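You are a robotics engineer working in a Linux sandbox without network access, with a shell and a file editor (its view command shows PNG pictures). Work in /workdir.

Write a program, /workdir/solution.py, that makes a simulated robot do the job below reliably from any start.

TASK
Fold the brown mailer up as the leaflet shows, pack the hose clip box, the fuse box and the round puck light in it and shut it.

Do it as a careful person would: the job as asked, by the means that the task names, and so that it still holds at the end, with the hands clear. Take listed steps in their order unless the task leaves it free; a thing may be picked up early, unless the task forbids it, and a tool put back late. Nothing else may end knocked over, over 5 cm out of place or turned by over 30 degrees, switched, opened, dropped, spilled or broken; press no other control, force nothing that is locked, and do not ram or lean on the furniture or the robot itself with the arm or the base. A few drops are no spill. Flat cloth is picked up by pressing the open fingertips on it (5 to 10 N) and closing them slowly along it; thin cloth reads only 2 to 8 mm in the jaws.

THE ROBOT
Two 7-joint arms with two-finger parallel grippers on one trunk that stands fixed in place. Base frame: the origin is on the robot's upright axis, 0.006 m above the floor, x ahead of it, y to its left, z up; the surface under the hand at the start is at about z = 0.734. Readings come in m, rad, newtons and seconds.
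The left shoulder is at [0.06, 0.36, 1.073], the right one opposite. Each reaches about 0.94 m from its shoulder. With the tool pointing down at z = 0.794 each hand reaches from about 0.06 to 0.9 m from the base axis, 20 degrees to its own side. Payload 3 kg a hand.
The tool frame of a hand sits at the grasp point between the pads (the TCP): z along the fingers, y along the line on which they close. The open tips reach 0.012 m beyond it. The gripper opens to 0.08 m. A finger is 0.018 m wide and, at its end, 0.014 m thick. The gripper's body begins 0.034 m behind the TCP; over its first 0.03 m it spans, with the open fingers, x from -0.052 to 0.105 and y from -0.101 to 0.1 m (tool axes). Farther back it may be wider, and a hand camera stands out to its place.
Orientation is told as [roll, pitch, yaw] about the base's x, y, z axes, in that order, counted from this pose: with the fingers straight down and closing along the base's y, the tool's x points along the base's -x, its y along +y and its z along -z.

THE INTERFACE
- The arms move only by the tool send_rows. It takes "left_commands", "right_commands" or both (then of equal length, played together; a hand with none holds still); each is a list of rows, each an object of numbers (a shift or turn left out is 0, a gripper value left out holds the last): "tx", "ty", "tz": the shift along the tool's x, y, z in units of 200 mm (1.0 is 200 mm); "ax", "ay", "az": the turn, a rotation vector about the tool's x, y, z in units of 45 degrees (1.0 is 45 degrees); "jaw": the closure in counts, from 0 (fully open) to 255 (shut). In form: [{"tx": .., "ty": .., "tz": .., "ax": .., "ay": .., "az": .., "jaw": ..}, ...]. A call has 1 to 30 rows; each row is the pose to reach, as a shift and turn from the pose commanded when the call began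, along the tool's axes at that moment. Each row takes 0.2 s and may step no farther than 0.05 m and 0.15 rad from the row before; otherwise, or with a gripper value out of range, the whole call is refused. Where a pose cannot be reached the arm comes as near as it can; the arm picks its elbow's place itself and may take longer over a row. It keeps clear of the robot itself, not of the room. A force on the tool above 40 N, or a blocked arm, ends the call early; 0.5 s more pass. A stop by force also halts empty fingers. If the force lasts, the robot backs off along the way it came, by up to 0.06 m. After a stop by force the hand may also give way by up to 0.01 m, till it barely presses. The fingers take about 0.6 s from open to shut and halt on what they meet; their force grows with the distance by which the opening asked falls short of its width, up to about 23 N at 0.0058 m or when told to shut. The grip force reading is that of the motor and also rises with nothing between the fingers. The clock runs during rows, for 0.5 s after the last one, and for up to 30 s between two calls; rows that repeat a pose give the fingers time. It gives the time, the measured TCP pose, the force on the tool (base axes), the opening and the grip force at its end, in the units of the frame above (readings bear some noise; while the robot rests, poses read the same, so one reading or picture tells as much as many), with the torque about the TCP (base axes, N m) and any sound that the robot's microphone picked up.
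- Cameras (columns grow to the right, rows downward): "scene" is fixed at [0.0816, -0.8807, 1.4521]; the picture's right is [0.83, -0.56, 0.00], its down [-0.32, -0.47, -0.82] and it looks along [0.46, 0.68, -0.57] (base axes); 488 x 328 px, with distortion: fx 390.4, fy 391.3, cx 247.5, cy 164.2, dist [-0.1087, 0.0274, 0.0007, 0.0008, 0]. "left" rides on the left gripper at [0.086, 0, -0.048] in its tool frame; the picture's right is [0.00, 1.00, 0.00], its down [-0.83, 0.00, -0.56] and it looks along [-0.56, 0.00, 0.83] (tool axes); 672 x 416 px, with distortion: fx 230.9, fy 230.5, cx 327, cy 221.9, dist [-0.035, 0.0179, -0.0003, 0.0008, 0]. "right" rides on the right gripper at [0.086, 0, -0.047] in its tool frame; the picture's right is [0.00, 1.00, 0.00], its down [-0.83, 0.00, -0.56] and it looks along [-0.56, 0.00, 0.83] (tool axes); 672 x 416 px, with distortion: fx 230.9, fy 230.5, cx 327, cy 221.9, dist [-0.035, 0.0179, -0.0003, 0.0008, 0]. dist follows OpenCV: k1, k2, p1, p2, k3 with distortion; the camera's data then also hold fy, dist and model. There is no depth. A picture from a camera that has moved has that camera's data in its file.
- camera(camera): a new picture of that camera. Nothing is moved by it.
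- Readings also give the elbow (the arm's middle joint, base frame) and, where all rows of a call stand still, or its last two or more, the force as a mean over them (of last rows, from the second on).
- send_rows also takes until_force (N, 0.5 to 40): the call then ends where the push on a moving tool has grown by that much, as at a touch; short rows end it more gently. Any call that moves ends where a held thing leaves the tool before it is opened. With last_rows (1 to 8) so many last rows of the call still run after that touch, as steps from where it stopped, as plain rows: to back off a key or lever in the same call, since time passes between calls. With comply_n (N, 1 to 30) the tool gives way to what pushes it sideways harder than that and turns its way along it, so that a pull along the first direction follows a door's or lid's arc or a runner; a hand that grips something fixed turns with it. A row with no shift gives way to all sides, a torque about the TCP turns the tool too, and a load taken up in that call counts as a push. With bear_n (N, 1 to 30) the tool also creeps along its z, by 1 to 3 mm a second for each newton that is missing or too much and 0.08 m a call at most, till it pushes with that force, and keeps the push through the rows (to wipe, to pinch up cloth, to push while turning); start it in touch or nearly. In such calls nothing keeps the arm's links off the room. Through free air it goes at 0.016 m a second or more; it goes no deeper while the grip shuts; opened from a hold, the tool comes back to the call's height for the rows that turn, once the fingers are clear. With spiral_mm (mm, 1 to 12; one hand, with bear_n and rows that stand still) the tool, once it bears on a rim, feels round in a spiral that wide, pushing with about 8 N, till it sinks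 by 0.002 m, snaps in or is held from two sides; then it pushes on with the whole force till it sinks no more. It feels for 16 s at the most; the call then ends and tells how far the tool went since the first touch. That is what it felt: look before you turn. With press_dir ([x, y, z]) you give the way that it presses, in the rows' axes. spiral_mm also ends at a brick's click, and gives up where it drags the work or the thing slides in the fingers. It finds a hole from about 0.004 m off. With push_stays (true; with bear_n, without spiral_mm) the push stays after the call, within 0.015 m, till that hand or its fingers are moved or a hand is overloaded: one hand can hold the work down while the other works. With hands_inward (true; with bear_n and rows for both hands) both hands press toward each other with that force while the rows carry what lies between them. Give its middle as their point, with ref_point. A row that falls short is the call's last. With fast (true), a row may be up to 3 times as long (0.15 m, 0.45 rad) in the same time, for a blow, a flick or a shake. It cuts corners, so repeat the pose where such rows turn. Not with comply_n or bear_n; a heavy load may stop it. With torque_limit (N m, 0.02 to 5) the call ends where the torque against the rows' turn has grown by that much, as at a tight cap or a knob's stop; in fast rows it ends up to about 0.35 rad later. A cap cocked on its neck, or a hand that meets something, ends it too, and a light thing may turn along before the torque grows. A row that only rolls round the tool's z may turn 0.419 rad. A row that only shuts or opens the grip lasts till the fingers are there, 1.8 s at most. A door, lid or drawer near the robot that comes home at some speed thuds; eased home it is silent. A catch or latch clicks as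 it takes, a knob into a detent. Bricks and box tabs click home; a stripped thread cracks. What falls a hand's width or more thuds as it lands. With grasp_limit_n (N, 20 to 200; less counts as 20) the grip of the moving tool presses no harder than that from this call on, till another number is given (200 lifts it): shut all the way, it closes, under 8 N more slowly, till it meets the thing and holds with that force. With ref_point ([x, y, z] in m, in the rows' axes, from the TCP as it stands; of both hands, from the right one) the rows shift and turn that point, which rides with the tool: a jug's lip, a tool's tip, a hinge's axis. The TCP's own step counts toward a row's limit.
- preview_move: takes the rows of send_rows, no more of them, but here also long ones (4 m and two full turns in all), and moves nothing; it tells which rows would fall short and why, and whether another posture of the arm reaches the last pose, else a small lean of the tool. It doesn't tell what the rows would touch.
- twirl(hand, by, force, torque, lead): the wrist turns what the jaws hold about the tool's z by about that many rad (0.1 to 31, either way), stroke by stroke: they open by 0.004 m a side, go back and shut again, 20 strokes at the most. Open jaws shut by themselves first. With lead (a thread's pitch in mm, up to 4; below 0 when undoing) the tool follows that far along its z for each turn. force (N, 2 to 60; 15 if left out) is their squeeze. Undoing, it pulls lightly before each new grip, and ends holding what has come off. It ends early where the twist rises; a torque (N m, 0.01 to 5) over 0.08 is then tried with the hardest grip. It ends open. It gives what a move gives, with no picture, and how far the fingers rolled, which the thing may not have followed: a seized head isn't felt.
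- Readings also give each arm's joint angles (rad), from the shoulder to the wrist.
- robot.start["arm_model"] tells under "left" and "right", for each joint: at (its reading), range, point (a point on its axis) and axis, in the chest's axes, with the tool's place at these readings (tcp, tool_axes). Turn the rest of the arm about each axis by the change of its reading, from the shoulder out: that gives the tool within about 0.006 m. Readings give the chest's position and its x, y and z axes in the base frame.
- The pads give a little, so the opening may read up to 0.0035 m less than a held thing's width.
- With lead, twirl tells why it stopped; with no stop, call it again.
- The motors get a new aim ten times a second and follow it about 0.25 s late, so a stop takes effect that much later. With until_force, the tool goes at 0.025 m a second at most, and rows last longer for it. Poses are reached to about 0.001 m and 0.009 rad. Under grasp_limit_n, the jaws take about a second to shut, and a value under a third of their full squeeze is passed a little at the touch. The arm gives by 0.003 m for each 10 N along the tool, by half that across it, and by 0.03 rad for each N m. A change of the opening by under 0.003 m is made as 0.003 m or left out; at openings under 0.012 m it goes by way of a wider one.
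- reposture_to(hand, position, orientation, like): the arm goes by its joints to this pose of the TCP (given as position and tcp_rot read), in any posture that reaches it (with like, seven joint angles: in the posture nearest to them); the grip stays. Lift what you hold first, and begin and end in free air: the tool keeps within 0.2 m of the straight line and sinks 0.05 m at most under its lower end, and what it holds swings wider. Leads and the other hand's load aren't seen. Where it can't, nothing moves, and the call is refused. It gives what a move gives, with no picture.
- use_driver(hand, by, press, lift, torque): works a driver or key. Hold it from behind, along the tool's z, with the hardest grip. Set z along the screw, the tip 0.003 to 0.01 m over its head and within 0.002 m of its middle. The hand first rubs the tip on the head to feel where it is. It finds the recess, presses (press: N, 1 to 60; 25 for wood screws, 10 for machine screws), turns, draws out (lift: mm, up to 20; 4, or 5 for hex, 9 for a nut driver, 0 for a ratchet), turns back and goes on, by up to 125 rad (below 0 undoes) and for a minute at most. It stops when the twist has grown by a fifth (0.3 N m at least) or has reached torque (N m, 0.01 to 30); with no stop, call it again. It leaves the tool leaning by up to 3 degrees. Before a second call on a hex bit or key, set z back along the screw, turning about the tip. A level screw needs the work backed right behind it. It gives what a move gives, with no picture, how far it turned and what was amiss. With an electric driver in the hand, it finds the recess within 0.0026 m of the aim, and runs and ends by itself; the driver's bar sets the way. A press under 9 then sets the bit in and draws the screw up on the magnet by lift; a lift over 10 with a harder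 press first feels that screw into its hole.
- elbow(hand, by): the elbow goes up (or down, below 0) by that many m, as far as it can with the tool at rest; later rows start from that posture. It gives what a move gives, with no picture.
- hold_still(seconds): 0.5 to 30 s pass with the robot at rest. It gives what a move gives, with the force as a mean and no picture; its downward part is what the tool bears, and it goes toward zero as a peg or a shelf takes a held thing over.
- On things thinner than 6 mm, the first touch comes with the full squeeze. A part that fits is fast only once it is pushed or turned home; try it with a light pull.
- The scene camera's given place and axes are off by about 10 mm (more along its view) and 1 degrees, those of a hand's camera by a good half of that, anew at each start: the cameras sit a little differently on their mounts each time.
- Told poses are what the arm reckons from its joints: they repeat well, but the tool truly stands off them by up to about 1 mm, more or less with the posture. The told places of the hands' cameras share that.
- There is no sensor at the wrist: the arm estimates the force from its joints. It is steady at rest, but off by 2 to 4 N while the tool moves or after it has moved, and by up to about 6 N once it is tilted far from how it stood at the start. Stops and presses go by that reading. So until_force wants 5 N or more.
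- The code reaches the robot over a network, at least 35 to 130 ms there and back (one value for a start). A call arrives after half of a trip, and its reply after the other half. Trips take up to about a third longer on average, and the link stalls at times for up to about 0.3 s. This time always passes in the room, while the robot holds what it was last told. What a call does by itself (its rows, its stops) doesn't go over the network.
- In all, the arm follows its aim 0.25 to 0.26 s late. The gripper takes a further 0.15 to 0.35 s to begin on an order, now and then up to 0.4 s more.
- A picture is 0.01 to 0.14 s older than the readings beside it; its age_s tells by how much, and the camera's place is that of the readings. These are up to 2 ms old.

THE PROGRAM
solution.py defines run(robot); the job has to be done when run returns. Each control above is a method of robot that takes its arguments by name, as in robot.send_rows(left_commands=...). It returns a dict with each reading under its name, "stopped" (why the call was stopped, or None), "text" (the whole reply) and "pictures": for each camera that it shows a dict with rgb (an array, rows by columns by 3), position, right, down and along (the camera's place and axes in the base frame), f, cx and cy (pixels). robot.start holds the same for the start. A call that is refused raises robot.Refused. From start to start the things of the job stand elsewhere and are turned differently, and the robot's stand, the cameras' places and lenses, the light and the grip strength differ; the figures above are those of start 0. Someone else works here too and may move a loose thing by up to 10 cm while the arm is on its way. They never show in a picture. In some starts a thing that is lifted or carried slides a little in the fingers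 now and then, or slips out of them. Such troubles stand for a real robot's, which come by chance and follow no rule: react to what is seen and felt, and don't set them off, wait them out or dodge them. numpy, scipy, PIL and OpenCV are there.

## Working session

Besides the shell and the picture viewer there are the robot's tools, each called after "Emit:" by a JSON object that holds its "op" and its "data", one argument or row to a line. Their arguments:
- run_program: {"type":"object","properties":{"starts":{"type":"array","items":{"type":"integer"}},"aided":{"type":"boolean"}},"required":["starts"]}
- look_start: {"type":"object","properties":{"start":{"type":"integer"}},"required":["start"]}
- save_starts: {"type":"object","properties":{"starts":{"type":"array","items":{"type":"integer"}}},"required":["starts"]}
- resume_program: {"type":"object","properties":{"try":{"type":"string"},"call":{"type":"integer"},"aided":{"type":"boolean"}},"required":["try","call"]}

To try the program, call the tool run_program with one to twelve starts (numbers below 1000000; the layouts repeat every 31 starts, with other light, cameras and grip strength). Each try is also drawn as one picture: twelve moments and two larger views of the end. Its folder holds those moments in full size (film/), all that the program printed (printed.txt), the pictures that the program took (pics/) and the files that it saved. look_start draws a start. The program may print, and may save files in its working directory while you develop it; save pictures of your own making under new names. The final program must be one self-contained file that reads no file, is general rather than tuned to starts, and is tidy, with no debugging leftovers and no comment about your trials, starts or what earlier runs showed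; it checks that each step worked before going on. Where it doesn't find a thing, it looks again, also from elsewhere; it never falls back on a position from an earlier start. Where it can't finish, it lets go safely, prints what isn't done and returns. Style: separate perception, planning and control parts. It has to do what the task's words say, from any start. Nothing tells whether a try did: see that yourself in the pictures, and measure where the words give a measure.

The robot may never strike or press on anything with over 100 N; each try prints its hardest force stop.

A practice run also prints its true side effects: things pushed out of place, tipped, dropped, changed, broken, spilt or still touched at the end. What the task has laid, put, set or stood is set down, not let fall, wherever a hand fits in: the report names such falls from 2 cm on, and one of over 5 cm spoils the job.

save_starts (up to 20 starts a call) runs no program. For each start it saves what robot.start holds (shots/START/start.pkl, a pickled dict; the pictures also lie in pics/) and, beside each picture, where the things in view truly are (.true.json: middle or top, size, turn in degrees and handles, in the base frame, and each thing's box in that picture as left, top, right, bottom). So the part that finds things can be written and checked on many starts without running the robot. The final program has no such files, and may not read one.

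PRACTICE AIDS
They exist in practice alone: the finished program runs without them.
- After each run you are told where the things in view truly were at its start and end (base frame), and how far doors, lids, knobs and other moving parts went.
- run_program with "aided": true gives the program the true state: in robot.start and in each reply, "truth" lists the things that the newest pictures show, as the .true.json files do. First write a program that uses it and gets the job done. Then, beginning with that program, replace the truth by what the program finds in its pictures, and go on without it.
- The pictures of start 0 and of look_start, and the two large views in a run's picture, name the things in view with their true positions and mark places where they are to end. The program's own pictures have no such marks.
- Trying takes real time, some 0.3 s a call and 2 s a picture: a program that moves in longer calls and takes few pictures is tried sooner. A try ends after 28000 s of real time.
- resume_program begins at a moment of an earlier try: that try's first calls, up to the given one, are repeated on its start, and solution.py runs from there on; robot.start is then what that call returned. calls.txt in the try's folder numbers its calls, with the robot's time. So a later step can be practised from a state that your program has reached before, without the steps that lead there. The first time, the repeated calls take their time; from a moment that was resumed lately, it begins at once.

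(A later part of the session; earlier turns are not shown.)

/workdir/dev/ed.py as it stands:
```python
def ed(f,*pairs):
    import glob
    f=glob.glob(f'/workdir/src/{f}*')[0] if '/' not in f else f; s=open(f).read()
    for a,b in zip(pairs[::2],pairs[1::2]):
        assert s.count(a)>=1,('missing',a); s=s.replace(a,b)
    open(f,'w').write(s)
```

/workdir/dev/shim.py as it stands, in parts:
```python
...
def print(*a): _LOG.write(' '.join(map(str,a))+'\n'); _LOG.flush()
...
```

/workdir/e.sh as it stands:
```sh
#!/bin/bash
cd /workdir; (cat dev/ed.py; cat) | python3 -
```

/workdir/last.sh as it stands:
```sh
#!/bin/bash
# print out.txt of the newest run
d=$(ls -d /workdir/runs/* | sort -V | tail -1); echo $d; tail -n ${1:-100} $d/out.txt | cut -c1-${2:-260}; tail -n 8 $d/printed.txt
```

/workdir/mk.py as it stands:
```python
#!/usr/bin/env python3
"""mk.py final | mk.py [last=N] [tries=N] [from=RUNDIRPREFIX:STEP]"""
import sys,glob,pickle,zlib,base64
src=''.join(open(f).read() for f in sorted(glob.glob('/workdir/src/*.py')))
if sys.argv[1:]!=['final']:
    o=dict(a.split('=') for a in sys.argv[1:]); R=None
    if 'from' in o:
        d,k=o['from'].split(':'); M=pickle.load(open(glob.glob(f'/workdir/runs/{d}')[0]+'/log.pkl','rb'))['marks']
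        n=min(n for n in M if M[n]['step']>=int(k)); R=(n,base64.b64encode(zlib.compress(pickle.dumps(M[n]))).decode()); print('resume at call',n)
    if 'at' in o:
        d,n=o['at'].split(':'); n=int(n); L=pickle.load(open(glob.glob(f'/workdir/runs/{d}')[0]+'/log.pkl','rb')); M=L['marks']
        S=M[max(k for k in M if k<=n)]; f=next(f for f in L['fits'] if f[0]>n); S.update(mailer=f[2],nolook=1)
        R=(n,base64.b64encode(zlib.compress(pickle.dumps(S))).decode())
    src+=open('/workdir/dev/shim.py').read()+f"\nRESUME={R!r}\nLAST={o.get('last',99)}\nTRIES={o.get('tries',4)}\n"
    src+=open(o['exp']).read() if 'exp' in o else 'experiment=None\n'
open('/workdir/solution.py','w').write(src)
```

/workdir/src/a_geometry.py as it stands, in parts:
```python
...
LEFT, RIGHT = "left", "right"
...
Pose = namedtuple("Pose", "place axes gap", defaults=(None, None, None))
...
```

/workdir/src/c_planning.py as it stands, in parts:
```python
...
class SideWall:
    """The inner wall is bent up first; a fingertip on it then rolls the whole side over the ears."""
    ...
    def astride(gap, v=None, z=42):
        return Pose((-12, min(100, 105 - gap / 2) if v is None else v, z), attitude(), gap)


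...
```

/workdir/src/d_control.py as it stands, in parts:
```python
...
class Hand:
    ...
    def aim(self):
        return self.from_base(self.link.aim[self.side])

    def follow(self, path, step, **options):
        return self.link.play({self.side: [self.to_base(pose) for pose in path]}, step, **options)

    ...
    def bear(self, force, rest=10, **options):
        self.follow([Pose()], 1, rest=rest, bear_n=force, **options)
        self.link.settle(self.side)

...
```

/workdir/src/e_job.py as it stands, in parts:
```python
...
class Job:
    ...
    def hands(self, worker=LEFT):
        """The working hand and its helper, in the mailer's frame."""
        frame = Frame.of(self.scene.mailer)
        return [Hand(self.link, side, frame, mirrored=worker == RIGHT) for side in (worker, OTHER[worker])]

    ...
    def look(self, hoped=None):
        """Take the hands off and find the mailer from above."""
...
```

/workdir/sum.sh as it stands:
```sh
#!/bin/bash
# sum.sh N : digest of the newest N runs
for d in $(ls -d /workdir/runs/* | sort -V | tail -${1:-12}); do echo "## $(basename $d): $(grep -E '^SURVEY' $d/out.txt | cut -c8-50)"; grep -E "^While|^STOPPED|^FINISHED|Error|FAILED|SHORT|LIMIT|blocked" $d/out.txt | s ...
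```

```bash
cd /workdir && cat > dev/latch.py <<'E'
import pickle,glob,sys,numpy as np
for d in sorted(glob.glob('/workdir/runs/'+sys.argv[1])):
    try: L=pickle.load(open(d+'/log.pkl','rb'))['log']
    except Exception: continue
    for s in('left','right'):
        def st(e):
            T={t['name'][13:]:t for t in e.get('truth',[])}; g=lambda n:T.get(n,{}).get('now',np.nan)
            return g(s+' wall top'),g(s+' outer wall')+g(s+' wall top')+g(s+' inner wall')-270,g(s+' outer wall'),g('back wall'),e[s+'_finger_gap']*1000,e[s+'_wrist_force'][2]
        for a,b in zip(L,L[1:]):
            A,B=st(a),st(b)
            if 7<B[4]<13 and B[5]>12 and A[5]<10 and A[0]>30: print(d[14:],s[0],b['n'],'t%.0f sum%.1f o%.1f B%.0f g%.1f F%.0f'%A,'-> t%.0f sum%.1f o%.1f B%.0f g%.1f F%.0f'%B,b.get('heard',''))
E
python3 dev/latch.py '05*'
```

```text
051_start8 l 241 t69 sum0.0 o90.0 B85 g9.4 F0 -> t82 sum0.4 o90.0 B88 g9.8 F22 click, click
051_start8 r 321 t69 sum-0.7 o90.0 Bnan g10.3 F-1 -> t86 sum0.4 o90.0 Bnan g11.2 F22 click, click
053_start0 l 256 t69 sum0.0 o90.0 B85 g9.5 F-1 -> t85 sum0.1 o89.7 B88 g10.3 F21 click, click
053_start1 l 240 t69 sum0.0 o90.0 B84 g9.4 F1 -> t81 sum0.0 o89.7 B88 g9.7 F22 click, click
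053_start1 r 339 t53 sum-3.4 o90.4 Bnan g10.8 F1 -> t57 sum-2.5 o90.4 Bnan g10.8 F21 
053_start1 r 348 t70 sum-0.4 o90.0 Bnan g9.4 F1 -> t81 sum0.1 o90.2 Bnan g10.6 F22 click, click
053_start2 l 228 t68 sum0.0 o90.1 B84 g10.6 F-0 -> t89 sum0.4 o90.0 B88 g10.6 F23 click, click
053_start4 l 371 t67 sum-0.6 o90.1 B84 g10.3 F-1 -> t89 sum0.5 o90.1 B88 g10.6 F23 click, click
053_start5 l 306 t66 sum-0.3 o90.1 B84 g10.5 F2 -> t85 sum0.5 o90.2 B88 g10.5 F21 click, click
053_start6 l 304 t68 sum0.0 o90.0 B84 g9.3 F0 -> t81 sum0.1 o90.0 B88 g10.0 F23 click, click
053_start7 l 213 t69 sum-0.2 o90.0 B84 g9.5 F3 -> t82 sum0.5 o90.2 B88 g10.7 F22 click, click
058_start0 l 252 t69 sum0.0 o90.0 B85 g9.5 F0 -> t86 sum-0.1 o89.6 B88 g9.9 F22 click, click
058_start0 r 361 t69 sum0.0 o90.0 Bnan g9.5 F-1 -> t86 sum0.4 o90.0 Bnan g10.6 F24 click, click
058_start6 l 267 t69 sum0.0 o90.0 B84 g9.3 F1 -> t82 sum0.0 o89.7 B88 g9.9 F19 click, click
058_start6 r 368 t69 sum-0.5 o90.3 Bnan g9.8 F-1 -> t81 sum0.6 o90.3 Bnan g10.8 F21 click, click
059_start4 l 281 t61 sum-0.3 o90.3 B83 g10.3 F0 -> t69 sum-1.0 o90.4 B83 g10.3 F23 
059_start4 l 290 t69 sum0.0 o90.0 B84 g9.2 F1 -> t69 sum-2.1 o90.1 B84 g10.8 F24 
059_start4 l 299 t69 sum-2.0 o89.9 B84 g10.8 F0 -> t90 sum0.0 o89.6 B88 g11.0 F21 click, click
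```

```bash
cd /workdir && cat > exp/latch.py <<'E'
def experiment(job,spy):
    w=job.hands(LEFT)[0]; w.level=-0.5
    w.follow([SideWall.astride(g) for g in (26,18,12,7)],40,rest=5)
    w.bear(22,12)
E
./mk.py at=059_start4:278 exp=exp/latch.py
```

```text
(no output)
```

Emit:
{"op": "resume_program", "data": {
  "try": "059_start4",
  "call": 278,
  "aided": true
}}

```text
start 4: the program ran to its end; ended at 635 s after 2 calls; force stops 0; side effects: parcel front is still touched; parcel left side is still touched; parcel left inner is still touched; picture: runs/061_start4/film.png
truly, at the start (base frame, m): brown mailer middle [0.509, -0.002, 0.732], turned 142.0 degrees; hose clip box middle [0.591, -0.297, 0.74], turned 55.0 degrees; brown mailer inside top [0.506, -0.005, 0.734], turned 142.0 degrees; fuse box middle [0.632, 0.194, 0.74], turned 21.0 degrees; round puck light middle [0.428, 0.289, 0.74], turned -67.0 degrees; brown mailer left inner wall middle [0.675, -0.132, 0.732], turned to 0.0 degrees (shut 90.0, open 0.0); mailer leaflet middle [0.792, -0.423, 0.863], turned -75.0 degrees; brown mailer left back ear middle [0.55, -0.157, 0.732], turned to 0.0 degrees (shut 90.0, open 0.0); brown mailer left wall top middle [0.646, -0.11, 0.732], turned to 0.0 degrees (shut 90.0, open 0.0); brown mailer left outer wall middle [0.617, -0.087, 0.732], turned to 0.0 degrees (shut 90.0, open 0.0); brown mailer left lid wing middle [0.48, -0.228, 0.732], turned to 0.0 degrees (shut 90.0, open 0.0); brown mailer right front ear middle [0.467, 0.154, 0.732], turned to -0.0 degrees (shut 90.0, open 0.0); brown mailer left front ear middle [0.67, -0.005, 0.732], turned to -0.0 degrees (shut 90.0, open 0.0); brown mailer front wall middle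 [0.569, 0.075, 0.732], turned to 0.0 degrees (shut 90.0, open 0.0); brown mailer back wall middle [0.448, -0.079, 0.732], turned to -0.0 degrees (shut 90.0, open 0.0); brown mailer lid middle [0.388, -0.154, 0.732], turned to 0.0 degrees (shut 90.0, open 0.0)
truly, at the end (base frame, m): brown mailer middle [0.532, 0.019, 0.732], turned -89.0 degrees; hose clip box middle [0.591, -0.297, 0.74], turned 55.0 degrees; brown mailer inside top [0.536, 0.019, 0.734], turned -89.0 degrees; round puck light middle [0.413, 0.44, 0.74], turned -67.0 degrees; brown mailer left inner wall middle [0.531, 0.116, 0.77], turned to 117.7 degrees (shut 90.0, open 0.0); brown mailer left outer wall middle [0.531, 0.122, 0.766], turned to 90.3 degrees (shut 90.0, open 0.0); brown mailer left front ear middle [0.496, 0.118, 0.765], turned to 89.9 degrees (shut 90.0, open 0.0); brown mailer left wall top middle [0.531, 0.119, 0.802], turned to 62.0 degrees (shut 90.0, open 0.0); brown mailer left back ear middle [0.57, 0.119, 0.768], turned to 89.9 degrees (shut 90.0, open 0.0); brown mailer right front ear middle [0.469, -0.111, 0.765], turned to -0.8 degrees (shut 90.0, open 0.0); brown mailer front wall middle [0.468, 0.018, 0.766], turned to 89.7 degrees (shut 90.0, open 0.0); brown mailer right outer wall middle [0.534, -0.119, 0.732], turned to 0.2 degrees (shut 90.0, open 0.0); brown mailer right wall top middle [0.534, -0.156, 0.733], turned to -0.1 degrees (shut 90.0, open 0.0); brown mailer back wall middle [0.6, 0.02, 0.766], turned to 83.0 degrees (shut 90.0, open 0.0); brown mailer left lid wing middle [0.61, 0.137, 0.863], turned to 0.0 degrees (shut 90.0, open 0.0); brown mailer right back ear middle [0.604, -0.109, 0.765], turned to -3.7 degrees (shut 90.0, open 0.0)
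truly, parts that move: brown mailer left inner wall turns from 90 (shut) to 0 (open) degrees: 0 at the start, 0 to 128.3 on the way, 117.7 at the end; brown mailer left back ear turns from 90 (shut) to 0 (open) degrees: 0 at the start, 0 to 89.9 on the way, 89.9 at the end; brown mailer left wall top turns from 90 (shut) to 0 (open) degrees: 0 at the start, 0 to 76.6 on the way, 62 at the end; brown mailer left outer wall turns from 90 (shut) to 0 (open) degrees: 0 at the start, 0 to 90.3 on the way, 90.3 at the end; brown mailer left lid wing turns from 90 (shut) to 0 (open) degrees: 0 at the start, 0 to 0 on the way, 0 at the end; brown mailer right front ear turns from 90 (shut) to 0 (open) degrees: -0 at the start, -0.8 to -0 on the way, -0.8 at the end; brown mailer left front ear turns from 90 (shut) to 0 (open) degrees: -0 at the start, -0 to 90 on the way, 89.9 at the end; brown mailer front wall turns from 90 (shut) to 0 (open) degrees: 0 at the start, 0 to 90.1 on the way, 89.7 at the end
```

```bash
cd /workdir && ./last.sh 45 170
```

```text
/workdir/runs/061_start4
[279] _run_module_as_main+25._run_code L(-12 100 41.3) F(-1 -4 0) g9.0 |M 1 0 -1 y0| B=83 F=90 Lbe=90 Lfe=90 Li=118 Lo=90 Lt=62
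[280] _run_module_as_main+25._run_code L(-12 100 41.2) F(-9 -0 21) g9.0 |M 1 0 -1 y0|
```

```bash
cd /workdir && cat > exp/latch.py <<'E'
def experiment(job,spy):
    w=job.hands(LEFT)[0]; w.level=-0.5
    for d in (1,1,1,1,-1,-1,-1,-1):
        w.follow([Pose(w.aim.place+(0,d,0))],0.5,rest=2,bear_n=22)
E
./mk.py at=059_start4:281 exp=exp/latch.py
```

```text
(no output)
```

Emit:
{"op": "resume_program", "data": {
  "try": "059_start4",
  "call": 281,
  "aided": true
}}

```text
start 4: the program ran to its end; ended at 648 s after 8 calls; force stops 0; side effects: parcel front is still touched; parcel left inner is still touched; parcel left roll is still touched; picture: runs/062_start4/film.png
truly, at the start (base frame, m): brown mailer middle [0.509, -0.002, 0.732], turned 142.0 degrees; hose clip box middle [0.591, -0.297, 0.74], turned 55.0 degrees; brown mailer inside top [0.506, -0.005, 0.734], turned 142.0 degrees; fuse box middle [0.632, 0.194, 0.74], turned 21.0 degrees; round puck light middle [0.428, 0.289, 0.74], turned -67.0 degrees; brown mailer left inner wall middle [0.675, -0.132, 0.732], turned to 0.0 degrees (shut 90.0, open 0.0); mailer leaflet middle [0.792, -0.423, 0.863], turned -75.0 degrees; brown mailer left back ear middle [0.55, -0.157, 0.732], turned to 0.0 degrees (shut 90.0, open 0.0); brown mailer left wall top middle [0.646, -0.11, 0.732], turned to 0.0 degrees (shut 90.0, open 0.0); brown mailer left outer wall middle [0.617, -0.087, 0.732], turned to 0.0 degrees (shut 90.0, open 0.0); brown mailer left lid wing middle [0.48, -0.228, 0.732], turned to 0.0 degrees (shut 90.0, open 0.0); brown mailer right front ear middle [0.467, 0.154, 0.732], turned to -0.0 degrees (shut 90.0, open 0.0); brown mailer left front ear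 middle [0.67, -0.005, 0.732], turned to -0.0 degrees (shut 90.0, open 0.0); brown mailer front wall middle [0.569, 0.075, 0.732], turned to 0.0 degrees (shut 90.0, open 0.0); brown mailer back wall middle [0.448, -0.079, 0.732], turned to -0.0 degrees (shut 90.0, open 0.0); brown mailer lid middle [0.388, -0.154, 0.732], turned to 0.0 degrees (shut 90.0, open 0.0)
truly, at the end (base frame, m): brown mailer middle [0.532, 0.019, 0.732], turned -89.0 degrees; hose clip box middle [0.591, -0.297, 0.74], turned 55.0 degrees; brown mailer inside top [0.536, 0.019, 0.734], turned -89.0 degrees; fuse box middle [0.7, 0.39, 0.74], turned 20.0 degrees; round puck light middle [0.413, 0.44, 0.74], turned -67.0 degrees; brown mailer left inner wall middle [0.531, 0.115, 0.769], turned to 110.0 degrees (shut 90.0, open 0.0); brown mailer left outer wall middle [0.531, 0.122, 0.766], turned to 90.3 degrees (shut 90.0, open 0.0); brown mailer left front ear middle [0.496, 0.118, 0.765], turned to 90.0 degrees (shut 90.0, open 0.0); brown mailer left wall top middle [0.531, 0.118, 0.802], turned to 68.7 degrees (shut 90.0, open 0.0); brown mailer left back ear middle [0.57, 0.119, 0.768], turned to 90.0 degrees (shut 90.0, open 0.0); brown mailer right front ear middle [0.469, -0.111, 0.765], turned to -0.8 degrees (shut 90.0, open 0.0); brown mailer front wall middle [0.468, 0.018, 0.766], turned to 89.7 degrees (shut 90.0, open 0.0); brown mailer right outer wall middle [0.534, -0.119, 0.732], turned to 0.2 degrees (shut 90.0, open 0.0); brown mailer right wall top middle [0.534, -0.156, 0.733], turned to -0.1 degrees (shut 90.0, open 0.0); brown mailer back wall middle [0.6, 0.02, 0.766], turned to 83.4 degrees (shut 90.0, open 0.0); brown mailer left lid wing middle [0.609, 0.137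, 0.863], turned to 0.0 degrees (shut 90.0, open 0.0)
truly, parts that move: brown mailer left inner wall turns from 90 (shut) to 0 (open) degrees: 0 at the start, 0 to 110 on the way, 110 at the end; brown mailer left back ear turns from 90 (shut) to 0 (open) degrees: 0 at the start, 0 to 90.2 on the way, 90 at the end; brown mailer left wall top turns from 90 (shut) to 0 (open) degrees: 0 at the start, 0 to 69.4 on the way, 68.7 at the end; brown mailer left outer wall turns from 90 (shut) to 0 (open) degrees: 0 at the start, 0 to 90.4 on the way, 90.3 at the end; brown mailer left lid wing turns from 90 (shut) to 0 (open) degrees: 0 at the start, 0 to 0 on the way, 0 at the end; brown mailer right front ear turns from 90 (shut) to 0 (open) degrees: -0 at the start, -0.8 to -0 on the way, -0.8 at the end; brown mailer left front ear turns from 90 (shut) to 0 (open) degrees: -0 at the start, -0 to 90 on the way, 90 at the end; brown mailer front wall turns from 90 (shut) to 0 (open) degrees: 0 at the start, 0 to 89.7 on the way, 89.7 at the end
```

```bash
cd /workdir && ./last.sh 45 170
```

```text
/workdir/runs/062_start4
[282] _run_module_as_main+25._run_code L(-11 100 37.9) F(-8 0 22) g10.3 |M 1 0 -1 y0| B=83 F=90 Lbe=90 Lfe=90 Li=110 Lo=90 Lt=69
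[283] _run_module_as_main+25._run_code L(-11 100 37.9) F(-7 -2 22) g10.8 |M 1 0 -1 y0|
[284] _run_module_as_main+25._run_code L(-11 100 38.1) F(-8 -5 22) g10.8 |M 1 0 -1 y0|
[285] _run_module_as_main+25._run_code L(-11 100 38.1) F(-6 -8 21) g11.0 |M 1 0 -1 y0|
[286] _run_module_as_main+25._run_code L(-11 100 38.1) F(-8 -5 21) g10.8 |M 1 0 -1 y0|
[287] _run_module_as_main+25._run_code L(-11 100 38.1) F(-7 -3 21) g10.8 |M 1 0 -1 y0|
[288] _run_module_as_main+25._run_code L(-11 100 38.1) F(-8 0 22) g10.6 |M 1 0 -1 y0|
[289] _run_module_as_main+25._run_code L(-11 100 38.1) F(-7 2 22) g10.3 |M 1 0 -1 y0|
```

```bash
cd /workdir && ./e.sh <<'E'
ed('e','''        for _ in range(3):
            worker.follow([SideWall.astride(38, 99)], 40, rest=3)
            worker.bear(27, 20)''','''        for _ in range(5):
            worker.follow([SideWall.astride(38, 99)], 40, rest=3)
            worker.bear(28, 25)''')
E
./mk.py tries=3
```

```text
(no output)
```

Emit:
{"op": "run_program", "data": {
  "starts": [0,3,4,6,10,11],
  "aided": true
}}

```text
start 0: the program ran to its end; ended at 1268 s after 576 calls; force stops 0; side effects: none; picture: runs/063_start0/film.png
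truly, at the start (base frame, m): brown mailer middle [0.378, 0.01, 0.735], turned -90.0 degrees; hose clip box middle [0.471, -0.367, 0.743], turned 117.0 degrees; brown mailer inside top [0.382, 0.01, 0.737], turned -90.0 degrees; fuse box middle [0.691, 0.17, 0.743], turned -87.0 degrees; round puck light middle [0.561, 0.322, 0.743], turned 107.0 degrees; brown mailer right lid wing middle [0.573, -0.109, 0.735], turned to 0.0 degrees (shut 90.0, open 0.0); brown mailer right back ear middle [0.474, -0.119, 0.735], turned to 0.0 degrees (shut 90.0, open 0.0); brown mailer left inner wall middle [0.379, 0.221, 0.735], turned to 0.0 degrees (shut 90.0, open 0.0); brown mailer left wall top middle [0.379, 0.185, 0.735], turned to 0.0 degrees (shut 90.0, open 0.0); brown mailer left back ear middle [0.475, 0.138, 0.735], turned to 0.0 degrees (shut 90.0, open 0.0); brown mailer right inner wall middle [0.377, -0.202, 0.735], turned to 0.0 degrees (shut 90.0, open 0.0); mailer leaflet middle [0.748, -0.466, 0.866], turned -96.0 degrees; brown mailer left outer wall middle [0.379, 0.147, 0.735], turned to 0.0 degrees (shut 90.0, open 0.0); brown mailer right wall top middle [0.378, -0.165, 0.735], turned to 0.0 degrees (shut 90.0, open 0.0); brown mailer left lid wing middle [0.574, 0.126, 0.735], turned to 0.0 degrees (shut 90.0, open 0.0); brown mailer lid middle [0.573, 0.009, 0.735], turned to -0.0 degrees (shut 90.0, open 0.0)
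truly, at the end (base frame, m): brown mailer middle [0.512, -0.007, 0.735], turned 0.0 degrees; brown mailer left wall top middle [0.411, -0.007, 0.803], turned to 87.7 degrees (shut 90.0, open 0.0); brown mailer lid middle [0.512, -0.006, 0.801], turned to 91.5 degrees (shut 90.0, open 0.0); brown mailer front wall middle [0.511, -0.072, 0.769], turned to 89.4 degrees (shut 90.0, open 0.0); brown mailer back wall middle [0.512, 0.056, 0.769], turned to 90.6 degrees (shut 90.0, open 0.0); brown mailer tuck flap middle [0.511, -0.068, 0.768], turned to 88.1 degrees (shut 90.0, open 0.0); brown mailer left lid wing middle [0.421, -0.006, 0.775], turned to 94.4 degrees (shut 90.0, open 0.0); brown mailer left outer wall middle [0.408, -0.007, 0.769], turned to 89.6 degrees (shut 90.0, open 0.0); brown mailer right wall top middle [0.612, -0.007, 0.803], turned to 87.3 degrees (shut 90.0, open 0.0); brown mailer right inner wall middle [0.608, -0.007, 0.77], turned to 92.1 degrees (shut 90.0, open 0.0); brown mailer right outer wall middle [0.615, -0.007, 0.769], turned to 89.6 degrees (shut 90.0, open 0.0)
truly, parts that move: brown mailer right lid wing turns from 90 (shut) to 0 (open) degrees: 0 at the start, 0 to 162.8 on the way, 94.7 at the end; brown mailer right back ear turns from 90 (shut) to 0 (open) degrees: 0 at the start, -18.2 to 148.8 on the way, 89.6 at the end; brown mailer left inner wall turns from 90 (shut) to 0 (open) degrees: 0 at the start, 0 to 132.9 on the way, 91.7 at the end; brown mailer left wall top turns from 90 (shut) to 0 (open) degrees: 0 at the start, 0 to 91.1 on the way, 87.7 at the end; brown mailer left back ear turns from 90 (shut) to 0 (open) degrees: 0 at the start, -18.2 to 147.8 on the way, 89.6 at the end; brown mailer right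 inner wall turns from 90 (shut) to 0 (open) degrees: 0 at the start, 0 to 140.7 on the way, 92.1 at the end; brown mailer left outer wall turns from 90 (shut) to 0 (open) degrees: 0 at the start, 0 to 90.4 on the way, 89.6 at the end; brown mailer right wall top turns from 90 (shut) to 0 (open) degrees: 0 at the start, -0.2 to 91.6 on the way, 87.3 at the end

start 3: the program ran to its end; ended at 1366 s after 644 calls; force stops 0; side effects: none; picture: runs/063_start3/film.png
truly, at the start (base frame, m): brown mailer middle [0.608, 0.048, 0.751], turned 132.0 degrees; hose clip box middle [0.652, -0.318, 0.759], turned -123.0 degrees; brown mailer inside top [0.605, 0.045, 0.752], turned 132.0 degrees; fuse box middle [0.457, 0.369, 0.758], turned -98.0 degrees; round puck light middle [0.713, 0.295, 0.758], turned -78.0 degrees; brown mailer right inner wall middle [0.465, 0.204, 0.751], turned to 0.0 degrees (shut 90.0, open 0.0); brown mailer right wall top middle [0.49, 0.177, 0.751], turned to 0.0 degrees (shut 90.0, open 0.0); brown mailer right outer wall middle [0.515, 0.149, 0.751], turned to 0.0 degrees (shut 90.0, open 0.0); brown mailer right front ear middle [0.592, 0.208, 0.751], turned to -0.0 degrees (shut 90.0, open 0.0); brown mailer left lid wing middle [0.543, -0.171, 0.751], turned to 0.0 degrees (shut 90.0, open 0.0); brown mailer lid middle [0.464, -0.084, 0.751], turned to 0.0 degrees (shut 90.0, open 0.0); brown mailer left back ear middle [0.623, -0.113, 0.751], turned to 0.0 degrees (shut 90.0, open 0.0); brown mailer back wall middle [0.535, -0.019, 0.751], turned to -0.0 degrees (shut 90.0, open 0.0); brown mailer right back ear middle [0.45, 0.077, 0.751], turned to 0.0 degrees (shut 90.0, open 0.0); brown mailer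 tuck flap middle [0.396, -0.146, 0.751], turned to -0.0 degrees (shut 90.0, open 0.0); brown mailer left outer wall middle [0.701, -0.054, 0.751], turned to 0.0 degrees (shut 90.0, open 0.0)
truly, at the end (base frame, m): brown mailer middle [0.511, 0.003, 0.751], turned 0.0 degrees; brown mailer left wall top middle [0.411, 0.003, 0.819], turned to 87.5 degrees (shut 90.0, open 0.0); brown mailer lid middle [0.511, 0.004, 0.816], turned to 91.4 degrees (shut 90.0, open 0.0); brown mailer back wall middle [0.511, 0.067, 0.785], turned to 90.8 degrees (shut 90.0, open 0.0); brown mailer front wall middle [0.511, -0.061, 0.785], turned to 89.4 degrees (shut 90.0, open 0.0); brown mailer tuck flap middle [0.511, -0.058, 0.784], turned to 88.2 degrees (shut 90.0, open 0.0); brown mailer left lid wing middle [0.42, 0.004, 0.791], turned to 92.4 degrees (shut 90.0, open 0.0); brown mailer left outer wall middle [0.407, 0.003, 0.785], turned to 89.6 degrees (shut 90.0, open 0.0); brown mailer right wall top middle [0.611, 0.003, 0.819], turned to 87.6 degrees (shut 90.0, open 0.0); brown mailer right inner wall middle [0.607, 0.003, 0.786], turned to 91.8 degrees (shut 90.0, open 0.0); brown mailer right outer wall middle [0.614, 0.003, 0.785], turned to 89.6 degrees (shut 90.0, open 0.0)
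truly, parts that move: brown mailer right inner wall turns from 90 (shut) to 0 (open) degrees: 0 at the start, 0 to 140.5 on the way, 91.8 at the end; brown mailer right wall top turns from 90 (shut) to 0 (open) degrees: 0 at the start, -0.1 to 91.7 on the way, 87.6 at the end; brown mailer right outer wall turns from 90 (shut) to 0 (open) degrees: 0 at the start, 0 to 90.5 on the way, 89.6 at the end; brown mailer right front ear turns from 90 (shut) to 0 (open) degrees: -0 at the start, -10.2 to 151.7 on the way, 89.6 at the end; brown mailer left lid wing turns from 90 (shut) to 0 (open) degrees: 0 at the start, 0 to 159.4 on the way, 92.4 at the end; brown mailer lid turns from 90 (shut) to 0 (open) degrees: 0 at the start, -1.3 to 91.4 on the way, 91.4 at the end; brown mailer left back ear turns from 90 (shut) to 0 (open) degrees: 0 at the start, -18.5 to 144.6 on the way, 89.6 at the end; brown mailer back wall turns from 90 (shut) to 0 (open) degrees: -0 at the start, -0 to 144.3 on the way, 90.8 at the end

start 4: the program ran to its end; ended at 1323 s after 604 calls; force stops 1, the hardest at 40 N; side effects: none; picture: runs/063_start4/film.png
truly, at the start (base frame, m): brown mailer middle [0.509, -0.002, 0.732], turned 142.0 degrees; hose clip box middle [0.591, -0.297, 0.74], turned 55.0 degrees; brown mailer inside top [0.506, -0.005, 0.734], turned 142.0 degrees; fuse box middle [0.632, 0.194, 0.74], turned 21.0 degrees; round puck light middle [0.428, 0.289, 0.74], turned -67.0 degrees; brown mailer left inner wall middle [0.675, -0.132, 0.732], turned to 0.0 degrees (shut 90.0, open 0.0); mailer leaflet middle [0.792, -0.423, 0.863], turned -75.0 degrees; brown mailer left back ear middle [0.55, -0.157, 0.732], turned to 0.0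 degrees (shut 90.0, open 0.0); brown mailer left wall top middle [0.646, -0.11, 0.732], turned to 0.0 degrees (shut 90.0, open 0.0); brown mailer left outer wall middle [0.617, -0.087, 0.732], turned to 0.0 degrees (shut 90.0, open 0.0); brown mailer left lid wing middle [0.48, -0.228, 0.732], turned to 0.0 degrees (shut 90.0, open 0.0); brown mailer right front ear middle [0.467, 0.154, 0.732], turned to -0.0 degrees (shut 90.0, open 0.0); brown mailer left front ear middle [0.67, -0.005, 0.732], turned to -0.0 degrees (shut 90.0, open 0.0); brown mailer front wall middle [0.569, 0.075, 0.732], turned to 0.0 degrees (shut 90.0, open 0.0); brown mailer back wall middle [0.448, -0.079, 0.732], turned to -0.0 degrees (shut 90.0, open 0.0); brown mailer lid middle [0.388, -0.154, 0.732], turned to 0.0 degrees (shut 90.0, open 0.0)
truly, at the end (base frame, m): brown mailer middle [0.513, 0.002, 0.732], turned -1.0 degrees; brown mailer left wall top middle [0.413, 0.003, 0.8], turned to 88.0 degrees (shut 90.0, open 0.0); brown mailer lid middle [0.513, 0.002, 0.798], turned to 91.1 degrees (shut 90.0, open 0.0); brown mailer front wall middle [0.512, -0.063, 0.766], turned to 89.3 degrees (shut 90.0, open 0.0); brown mailer back wall middle [0.514, 0.065, 0.766], turned to 91.0 degrees (shut 90.0, open 0.0); brown mailer tuck flap middle [0.512, -0.06, 0.765], turned to 88.5 degrees (shut 90.0, open 0.0); brown mailer left lid wing middle [0.423, 0.003, 0.773], turned to 94.1 degrees (shut 90.0, open 0.0); brown mailer left outer wall middle [0.409, 0.003, 0.766], turned to 89.6 degrees (shut 90.0, open 0.0); brown mailer right wall top middle [0.613, 0.001, 0.8], turned to 87.5 degrees (shut 90.0, open 0.0); brown mailer right inner wall middle [0.609, 0.001, 0.767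], turned to 91.9 degrees (shut 90.0, open 0.0); brown mailer right outer wall middle [0.616, 0.0, 0.766], turned to 89.6 degrees (shut 90.0, open 0.0)
truly, parts that move: brown mailer left inner wall turns from 90 (shut) to 0 (open) degrees: 0 at the start, 0 to 127.9 on the way, 91.4 at the end; brown mailer left back ear turns from 90 (shut) to 0 (open) degrees: 0 at the start, -18.4 to 144.9 on the way, 89.6 at the end; brown mailer left wall top turns from 90 (shut) to 0 (open) degrees: 0 at the start, 0 to 90.1 on the way, 88 at the end; brown mailer left outer wall turns from 90 (shut) to 0 (open) degrees: 0 at the start, 0 to 90.5 on the way, 89.6 at the end; brown mailer left lid wing turns from 90 (shut) to 0 (open) degrees: 0 at the start, 0 to 162.5 on the way, 94.1 at the end; brown mailer right front ear turns from 90 (shut) to 0 (open) degrees: -0 at the start, -16.8 to 152.2 on the way, 89.6 at the end; brown mailer left front ear turns from 90 (shut) to 0 (open) degrees: -0 at the start, -16.8 to 152.4 on the way, 89.6 at the end; brown mailer front wall turns from 90 (shut) to 0 (open) degrees: 0 at the start, 0 to 142.5 on the way, 89.3 at the end

start 6: the program ran to its end; ended at 1026 s after 464 calls; force stops 0; side effects: none; picture: runs/063_start6/film.png
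truly, at the start (base frame, m): brown mailer middle [0.423, 0.0, 0.745], turned -62.0 degrees; hose clip box middle [0.567, -0.311, 0.753], turned -10.0 degrees; brown mailer inside top [0.426, 0.002, 0.747], turned -62.0 degrees; fuse box middle [0.58, 0.318, 0.753], turned -108.0 degrees; round puck light middle [0.424, 0.33, 0.753], turned -140.0 degrees; brown mailer right back ear middle [0.568, -0.069, 0.745], turned to 0.0 degrees (shut 90.0, open 0.0); brown mailer right inner wall middle [0.522, -0.187, 0.745], turned to 0.0 degrees (shut 90.0, open 0.0); brown mailer right wall top middle [0.505, -0.155, 0.745], turned to 0.0 degrees (shut 90.0, open 0.0); brown mailer right outer wall middle [0.487, -0.122, 0.745], turned to 0.0 degrees (shut 90.0, open 0.0); brown mailer right lid wing middle [0.65, -0.013, 0.745], turned to 0.0 degrees (shut 90.0, open 0.0); brown mailer left lid wing middle [0.54, 0.195, 0.745], turned to 0.0 degrees (shut 90.0, open 0.0); brown mailer back wall middle [0.51, 0.046, 0.745], turned to -0.0 degrees (shut 90.0, open 0.0); brown mailer right front ear middle [0.398, -0.159, 0.745], turned to -0.0 degrees (shut 90.0, open 0.0); mailer leaflet middle [0.813, -0.319, 0.877], turned -106.0 degrees; brown mailer tuck flap middle [0.677, 0.134, 0.745], turned to -0.0 degrees (shut 90.0, open 0.0); brown mailer lid middle [0.595, 0.091, 0.745], turned to -0.0 degrees (shut 90.0, open 0.0)
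truly, at the end (base frame, m): brown mailer middle [0.498, 0.017, 0.745], turned -82.0 degrees; hose clip box middle [0.56, -0.409, 0.753], turned -10.0 degrees; brown mailer inside top [0.502, 0.017, 0.747], turned -82.0 degrees; fuse box middle [0.71, 0.32, 0.753], turned -108.0 degrees; round puck light middle [0.411, 0.38, 0.753], turned -140.0 degrees; brown mailer tuck flap middle [0.54, 0.023, 0.966], turned to 16.8 degrees (shut 90.0, open 0.0); brown mailer left lid wing middle [0.538, 0.141, 0.876], turned to 0.1 degrees (shut 90.0, open 0.0); brown mailer right lid wing middle [0.573, -0.091, 0.876], turned to 0.4 degrees (shut 90.0, open 0.0); brown mailer lid middle [0.556, 0.025, 0.876], turned to 3.4 degrees (shut 90.0, open 0.0); brown mailer left wall top middle [0.483, 0.116, 0.814], turned to 88.1 degrees (shut 90.0, open 0.0); brown mailer right front ear middle [0.453, -0.12, 0.778], turned to -0.9 degrees (shut 90.0, open 0.0); brown mailer left outer wall middle [0.483, 0.119, 0.78], turned to 89.6 degrees (shut 90.0, open 0.0); brown mailer left inner wall middle [0.484, 0.112, 0.78], turned to 91.3 degrees (shut 90.0, open 0.0); brown mailer right inner wall middle [0.527, -0.18, 0.772], turned to 51.8 degrees (shut 90.0, open 0.0); brown mailer right back ear middle [0.549, -0.085, 0.778], turned to 73.8 degrees (shut 90.0, open 0.0); brown mailer front wall middle [0.435, 0.007, 0.779], turned to 90.1 degrees (shut 90.0, open 0.0)
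truly, parts that move: brown mailer right back ear turns from 90 (shut) to 0 (open) degrees: 0 at the start, -23.7 to 139.4 on the way, 73.8 at the end; brown mailer right inner wall turns from 90 (shut) to 0 (open) degrees: 0 at the start, 0 to 97.3 on the way, 51.8 at the end; brown mailer right wall top turns from 90 (shut) to 0 (open) degrees: 0 at the start, -0.5 to 14.5 on the way, 0.4 at the end; brown mailer right outer wall turns from 90 (shut) to 0 (open) degrees: 0 at the start, 0 to 2.2 on the way, 0.1 at the end; brown mailer right lid wing turns from 90 (shut) to 0 (open) degrees: 0 at the start, 0 to 1 on the way, 0.4 at the end; brown mailer left lid wing turns from 90 (shut) to 0 (open) degrees: 0 at the start, 0 to 0.2 on the way, 0.1 at the end; brown mailer back wall turns from 90 (shut) to 0 (open) degrees: -0 at the start, -0 to 146.3 on the way, 90.9 at the end; brown mailer right front ear turns from 90 (shut) to 0 (open) degrees: -0 at the start, -8.6 to 0.2 on the way, -0.9 at the end

start 10: the program ran to its end; ended at 872 s after 522 calls; force stops 1, the hardest at 40 N; side effects: none; picture: runs/063_start10/film.png
truly, at the start (base frame, m): brown mailer middle [0.6, 0.112, 0.747], turned -154.0 degrees; hose clip box middle [0.598, -0.431, 0.755], turned -38.0 degrees; brown mailer inside top [0.602, 0.108, 0.748], turned -154.0 degrees; fuse box middle [0.557, 0.319, 0.754], turned 41.0 degrees; round puck light middle [0.396, 0.326, 0.754], turned -155.0 degrees; brown mailer front wall middle [0.557, 0.199, 0.747], turned to 0.0 degrees (shut 90.0, open 0.0); brown mailer right front ear middle [0.442, 0.141, 0.747], turned to 0.0 degrees (shut 90.0, open 0.0); brown mailer right lid wing middle [0.582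, -0.115, 0.747], turned to 0.0 degrees (shut 90.0, open 0.0); brown mailer left front ear middle [0.673, 0.256, 0.747], turned to -0.0 degrees (shut 90.0, open 0.0); brown mailer tuck flap middle [0.728, -0.145, 0.747], turned to 0.0 degrees (shut 90.0, open 0.0); brown mailer lid middle [0.687, -0.062, 0.747], turned to -0.0 degrees (shut 90.0, open 0.0); brown mailer right back ear middle [0.528, -0.032, 0.747], turned to 0.0 degrees (shut 90.0, open 0.0); brown mailer right outer wall middle [0.477, 0.051, 0.747], turned to 0.0 degrees (shut 90.0, open 0.0); brown mailer back wall middle [0.644, 0.024, 0.747], turned to 0.0 degrees (shut 90.0, open 0.0); brown mailer left outer wall middle [0.724, 0.173, 0.747], turned to -0.0 degrees (shut 90.0, open 0.0); mailer leaflet middle [0.869, -0.346, 0.878], turned -62.0 degrees
truly, at the end (base frame, m): brown mailer middle [0.496, 0.021, 0.747], turned -95.0 degrees; hose clip box middle [0.598, -0.431, 0.755], turned -38.0 degrees; brown mailer inside top [0.5, 0.021, 0.748], turned -95.0 degrees; fuse box middle [0.56, 0.43, 0.754], turned 41.0 degrees; round puck light middle [0.396, 0.326, 0.754], turned -155.0 degrees; brown mailer left front ear middle [0.439, 0.156, 0.779], turned to -0.9 degrees (shut 90.0, open 0.0); brown mailer right front ear middle [0.416, -0.101, 0.779], turned to -0.9 degrees (shut 90.0, open 0.0); brown mailer right back ear middle [0.581, -0.116, 0.747], turned to 0.0 degrees (shut 90.0, open 0.0); brown mailer left outer wall middle [0.508, 0.158, 0.747], turned to 0.0 degrees (shut 90.0, open 0.0); brown mailer left wall top middle [0.512, 0.195, 0.747], turned to -0.0 degrees (shut 90.0, open 0.0); brown mailer right outer wall middle [0.484, -0.116, 0.747], turned to 0.0 degrees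 (shut 90.0, open 0.0); brown mailer left back ear middle [0.604, 0.141, 0.747], turned to 0.0 degrees (shut 90.0, open 0.0); brown mailer left inner wall middle [0.515, 0.232, 0.747], turned to -0.0 degrees (shut 90.0, open 0.0); brown mailer right wall top middle [0.48, -0.153, 0.747], turned to 0.1 degrees (shut 90.0, open 0.0); brown mailer right inner wall middle [0.477, -0.19, 0.747], turned to -0.0 degrees (shut 90.0, open 0.0); brown mailer front wall middle [0.428, 0.027, 0.78], turned to 82.8 degrees (shut 90.0, open 0.0)
truly, parts that move: brown mailer front wall turns from 90 (shut) to 0 (open) degrees: 0 at the start, 0 to 141.8 on the way, 82.8 at the end; brown mailer right front ear turns from 90 (shut) to 0 (open) degrees: 0 at the start, -14.2 to 0 on the way, -0.9 at the end; brown mailer right lid wing turns from 90 (shut) to 0 (open) degrees: 0 at the start, 0 to 0 on the way, 0 at the end; brown mailer left front ear turns from 90 (shut) to 0 (open) degrees: -0 at the start, -14.2 to 1 on the way, -0.9 at the end; brown mailer tuck flap turns from 90 (shut) to 0 (open) degrees: 0 at the start, 0 to 0 on the way, 0 at the end; brown mailer lid turns from 90 (shut) to 0 (open) degrees: -0 at the start, -0 to 0.1 on the way, 0 at the end; brown mailer right back ear turns from 90 (shut) to 0 (open) degrees: 0 at the start, 0 to 0.1 on the way, 0 at the end; brown mailer right outer wall turns from 90 (shut) to 0 (open) degrees: 0 at the start, 0 to 0.1 on the way, 0 at the end

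start 11: the program ran to its end; ended at 840 s after 456 calls; force stops 0; side effects: none; picture: runs/063_start11/film.png
truly, at the start (base frame, m): brown mailer middle [0.618, 0.0, 0.75], turned 170.0 degrees; hose clip box middle [0.565, -0.386, 0.758], turned -76.0 degrees; brown mailer inside top [0.617, -0.004, 0.751], turned 170.0 degrees; fuse box middle [0.707, 0.248, 0.757], turned 13.0 degrees; round puck light middle [0.461, 0.263, 0.757], turned 117.0 degrees; brown mailer right lid wing middle [0.469, -0.173, 0.75], turned to 0.0 degrees (shut 90.0, open 0.0); brown mailer lid middle [0.585, -0.191, 0.75], turned to -0.0 degrees (shut 90.0, open 0.0); brown mailer tuck flap middle [0.57, -0.283, 0.75], turned to -0.0 degrees (shut 90.0, open 0.0); brown mailer back wall middle [0.601, -0.096, 0.75], turned to -0.0 degrees (shut 90.0, open 0.0); brown mailer right back ear middle [0.475, -0.073, 0.75], turned to 0.0 degrees (shut 90.0, open 0.0); brown mailer left lid wing middle [0.701, -0.212, 0.75], turned to 0.0 degrees (shut 90.0, open 0.0); brown mailer left back ear middle [0.729, -0.117, 0.75], turned to 0.0 degrees (shut 90.0, open 0.0); brown mailer right outer wall middle [0.482, 0.023, 0.75], turned to 0.0 degrees (shut 90.0, open 0.0); brown mailer right wall top middle [0.445, 0.03, 0.75], turned to 0.0 degrees (shut 90.0, open 0.0); brown mailer right inner wall middle [0.409, 0.036, 0.75], turned to 0.0 degrees (shut 90.0, open 0.0); brown mailer right front ear middle [0.507, 0.117, 0.75], turned to -0.0 degrees (shut 90.0, open 0.0)
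truly, at the end (base frame, m): brown mailer middle [0.618, 0.0, 0.75], turned 170.0 degrees; hose clip box middle [0.565, -0.386, 0.758], turned -76.0 degrees; brown mailer inside top [0.617, -0.004, 0.751], turned 170.0 degrees; fuse box middle [0.721, 0.299, 0.757], turned 14.0 degrees; round puck light middle [0.463, 0.419, 0.757], turned 116.0 degrees; brown mailer lid middle [0.585, -0.191, 0.75], turned to 0.0 degrees (shut 90.0, open 0.0); brown mailer right front ear middle [0.507, 0.117, 0.75], turned to 0.0 degrees (shut 90.0, open 0.0); brown mailer back wall middle [0.601, -0.096, 0.75], turned to -0.0 degrees (shut 90.0, open 0.0); brown mailer front wall middle [0.634, 0.097, 0.75], turned to 0.0 degrees (shut 90.0, open 0.0); brown mailer right lid wing middle [0.469, -0.172, 0.75], turned to 0.0 degrees (shut 90.0, open 0.0); brown mailer right back ear middle [0.475, -0.073, 0.75], turned to 0.0 degrees (shut 90.0, open 0.0); brown mailer tuck flap middle [0.57, -0.283, 0.75], turned to -0.0 degrees (shut 90.0, open 0.0); brown mailer right outer wall middle [0.482, 0.023, 0.75], turned to 0.0 degrees (shut 90.0, open 0.0); brown mailer left lid wing middle [0.701, -0.212, 0.75], turned to 0.0 degrees (shut 90.0, open 0.0); brown mailer right wall top middle [0.446, 0.03, 0.75], turned to -0.0 degrees (shut 90.0, open 0.0); brown mailer left back ear middle [0.729, -0.117, 0.75], turned to 0.0 degrees (shut 90.0, open 0.0)
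truly, parts that move: brown mailer right lid wing turns from 90 (shut) to 0 (open) degrees: 0 at the start, 0 to 0 on the way, 0 at the end; brown mailer lid turns from 90 (shut) to 0 (open) degrees: -0 at the start, -0 to -0 on the way, 0 at the end; brown mailer tuck flap turns from 90 (shut) to 0 (open) degrees: -0 at the start, -0 to -0 on the way, -0 at the end; brown mailer back wall turns from 90 (shut) to 0 (open) degrees: -0 at the start, -0 to -0 on the way, -0 at the end; brown mailer right back ear turns from 90 (shut) to 0 (open) degrees: 0 at the start, 0 to 0 on the way, 0 at the end; brown mailer left lid wing turns from 90 (shut) to 0 (open) degrees: 0 at the start, 0 to 0 on the way, 0 at the end; brown mailer left back ear turns from 90 (shut) to 0 (open) degrees: 0 at the start, 0 to 0 on the way, 0 at the end; brown mailer right outer wall turns from 90 (shut) to 0 (open) degrees: 0 at the start, 0 to 0 on the way, 0 at the end
```

```bash
cd /workdir; ./sum.sh 6
```

```text
## 063_start0: [378.5   9.9  -0.2] 733.8 |M -1 0 -0 y0| [-
STOPPED could not shut the lid
## 063_start3: [ 607.9   47.8 -137.6] 749.7 |M -0 -0 -0 y-
While trying to pack the hose clip box: the hose clip box slipped from the fingers
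While trying to pack the round puck light: the left hand met something
FINISHED
## 063_start4: [ 508.9   -1.2 -128.2] 731.1 |M 1 1 -1 y0| 
[112] raise_front_wall+10.follow L(-145 94 62.6) F(-3 2 -2) g79.4 |M 11 1 2 y-3 t3| B=3 F=50 stopped in row 13 (right hand): LIMIT 40 N
While trying to fold in the right ears: the mailer has moved
FINISHED
## 063_start6: [422.7   0.5  27.9] 744.1 |M 0 -1 -1 y0| [-
[319] fold_ears+11.follow R(26 -57 60.6) F(-3 2 -2) g25.9 |M 1 -0 -1 y-0| Rbe=139 lid=4 stopped in row 22 (left hand): the arm was blocked (arm near the other arm)
While trying to fold in the right ears: stopped in row 22 (left hand): the arm was blocked (arm near the other arm); the commanded pose is now the measured one
[320] withdraw+7.rise R(25 -57 60.9) F(-3 2 -2) g25.9 |M 1 -0 -1 y-0| stopped in row 1 (left hand): the arm was blocked (arm near the other arm)
While withdrawing: stopped in row 1 (left hand): the arm was blocked (arm near the other arm); the commanded pose is now the measured one
While trying to roll in the right wall: a hand fell short of its aim
While trying to roll in the right wall: a hand fell short of its aim
While trying to roll in the right wall: a hand fell short of its aim
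STOPPED could not roll in the right wall
## 063_start10: [600.1 112.4 -63.5] 745.3 |M 0 -0 0 y-0| [ 
[76] raise_front_wall+10.follow L(-163 95 47.5) F(-2 1 -1) g79.8 |M 13 0 4 y-2 t4| B=4 F=24 stopped in row 9 (right hand): LIMIT 40 N
While making room: the round puck light is no longer where it was
While making room: the round puck light is no longer where it was
While making room: the round puck light is no longer where it was
While making room: the round puck light is no longer where it was
While making room: the round puck light is no longer where it was
While making room: the round puck light is no longer where it was
While making room: the round puck light is no longer where it was
## 063_start11: [618.5   1.8 -99.6] 747.8 |M 2 -0 1 y-0| [-
[60] slide_flat+5.approach L(-83 175 53.2) F(-1 1 -1) g0.0 |M 3 -0 1 y-1| left hand SHORT: row 17 (row 17: the arm is stretched; short by 0.01 m and 0.0 rad)
[61] slide_flat+6.creep L(-84 175 45.0) F(-1 0 -0) g0.0 |M 3 -0 1 y-1| left hand SHORT: row 3 (row 3: the arm is stretched; short by 0.005 m and 0.0 rad)
While making room: a hand fell short of its aim
[69] slide_flat+5.approach L(-84 175 52.3) F(1 -0 -1) g0.0 |M 2 0 1 y-0| left hand SHORT: row 17 (row 17: the arm is stretched; short by 0.011 m and 0.0 rad)
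[70] slide_flat+6.creep L(-84 174 44.2) F(0 1 0) g0.0 |M 2 0 1 y-0| left hand SHORT: row 3 (row 3: the arm is stretched; short by 0.005 m and 0.0 rad)
While making room: a hand fell short of its aim
[78] slide_flat+5.approach L(-85 176 57.1) F(0 1 -0) g0.0 |M 2 0 1 y-0| left hand SHORT: row 17 (row 17: the arm is stretched; short by 0.014 m and 0.0 rad)
[79] slide_flat+6.creep L(-86 175 42.4) F(-1 -1 2) g0.0 |M 2 0 1 y-0| left hand SHORT: row 4 (row 4: the arm is stretched; short by 0.006 m and 0.0 rad)
```

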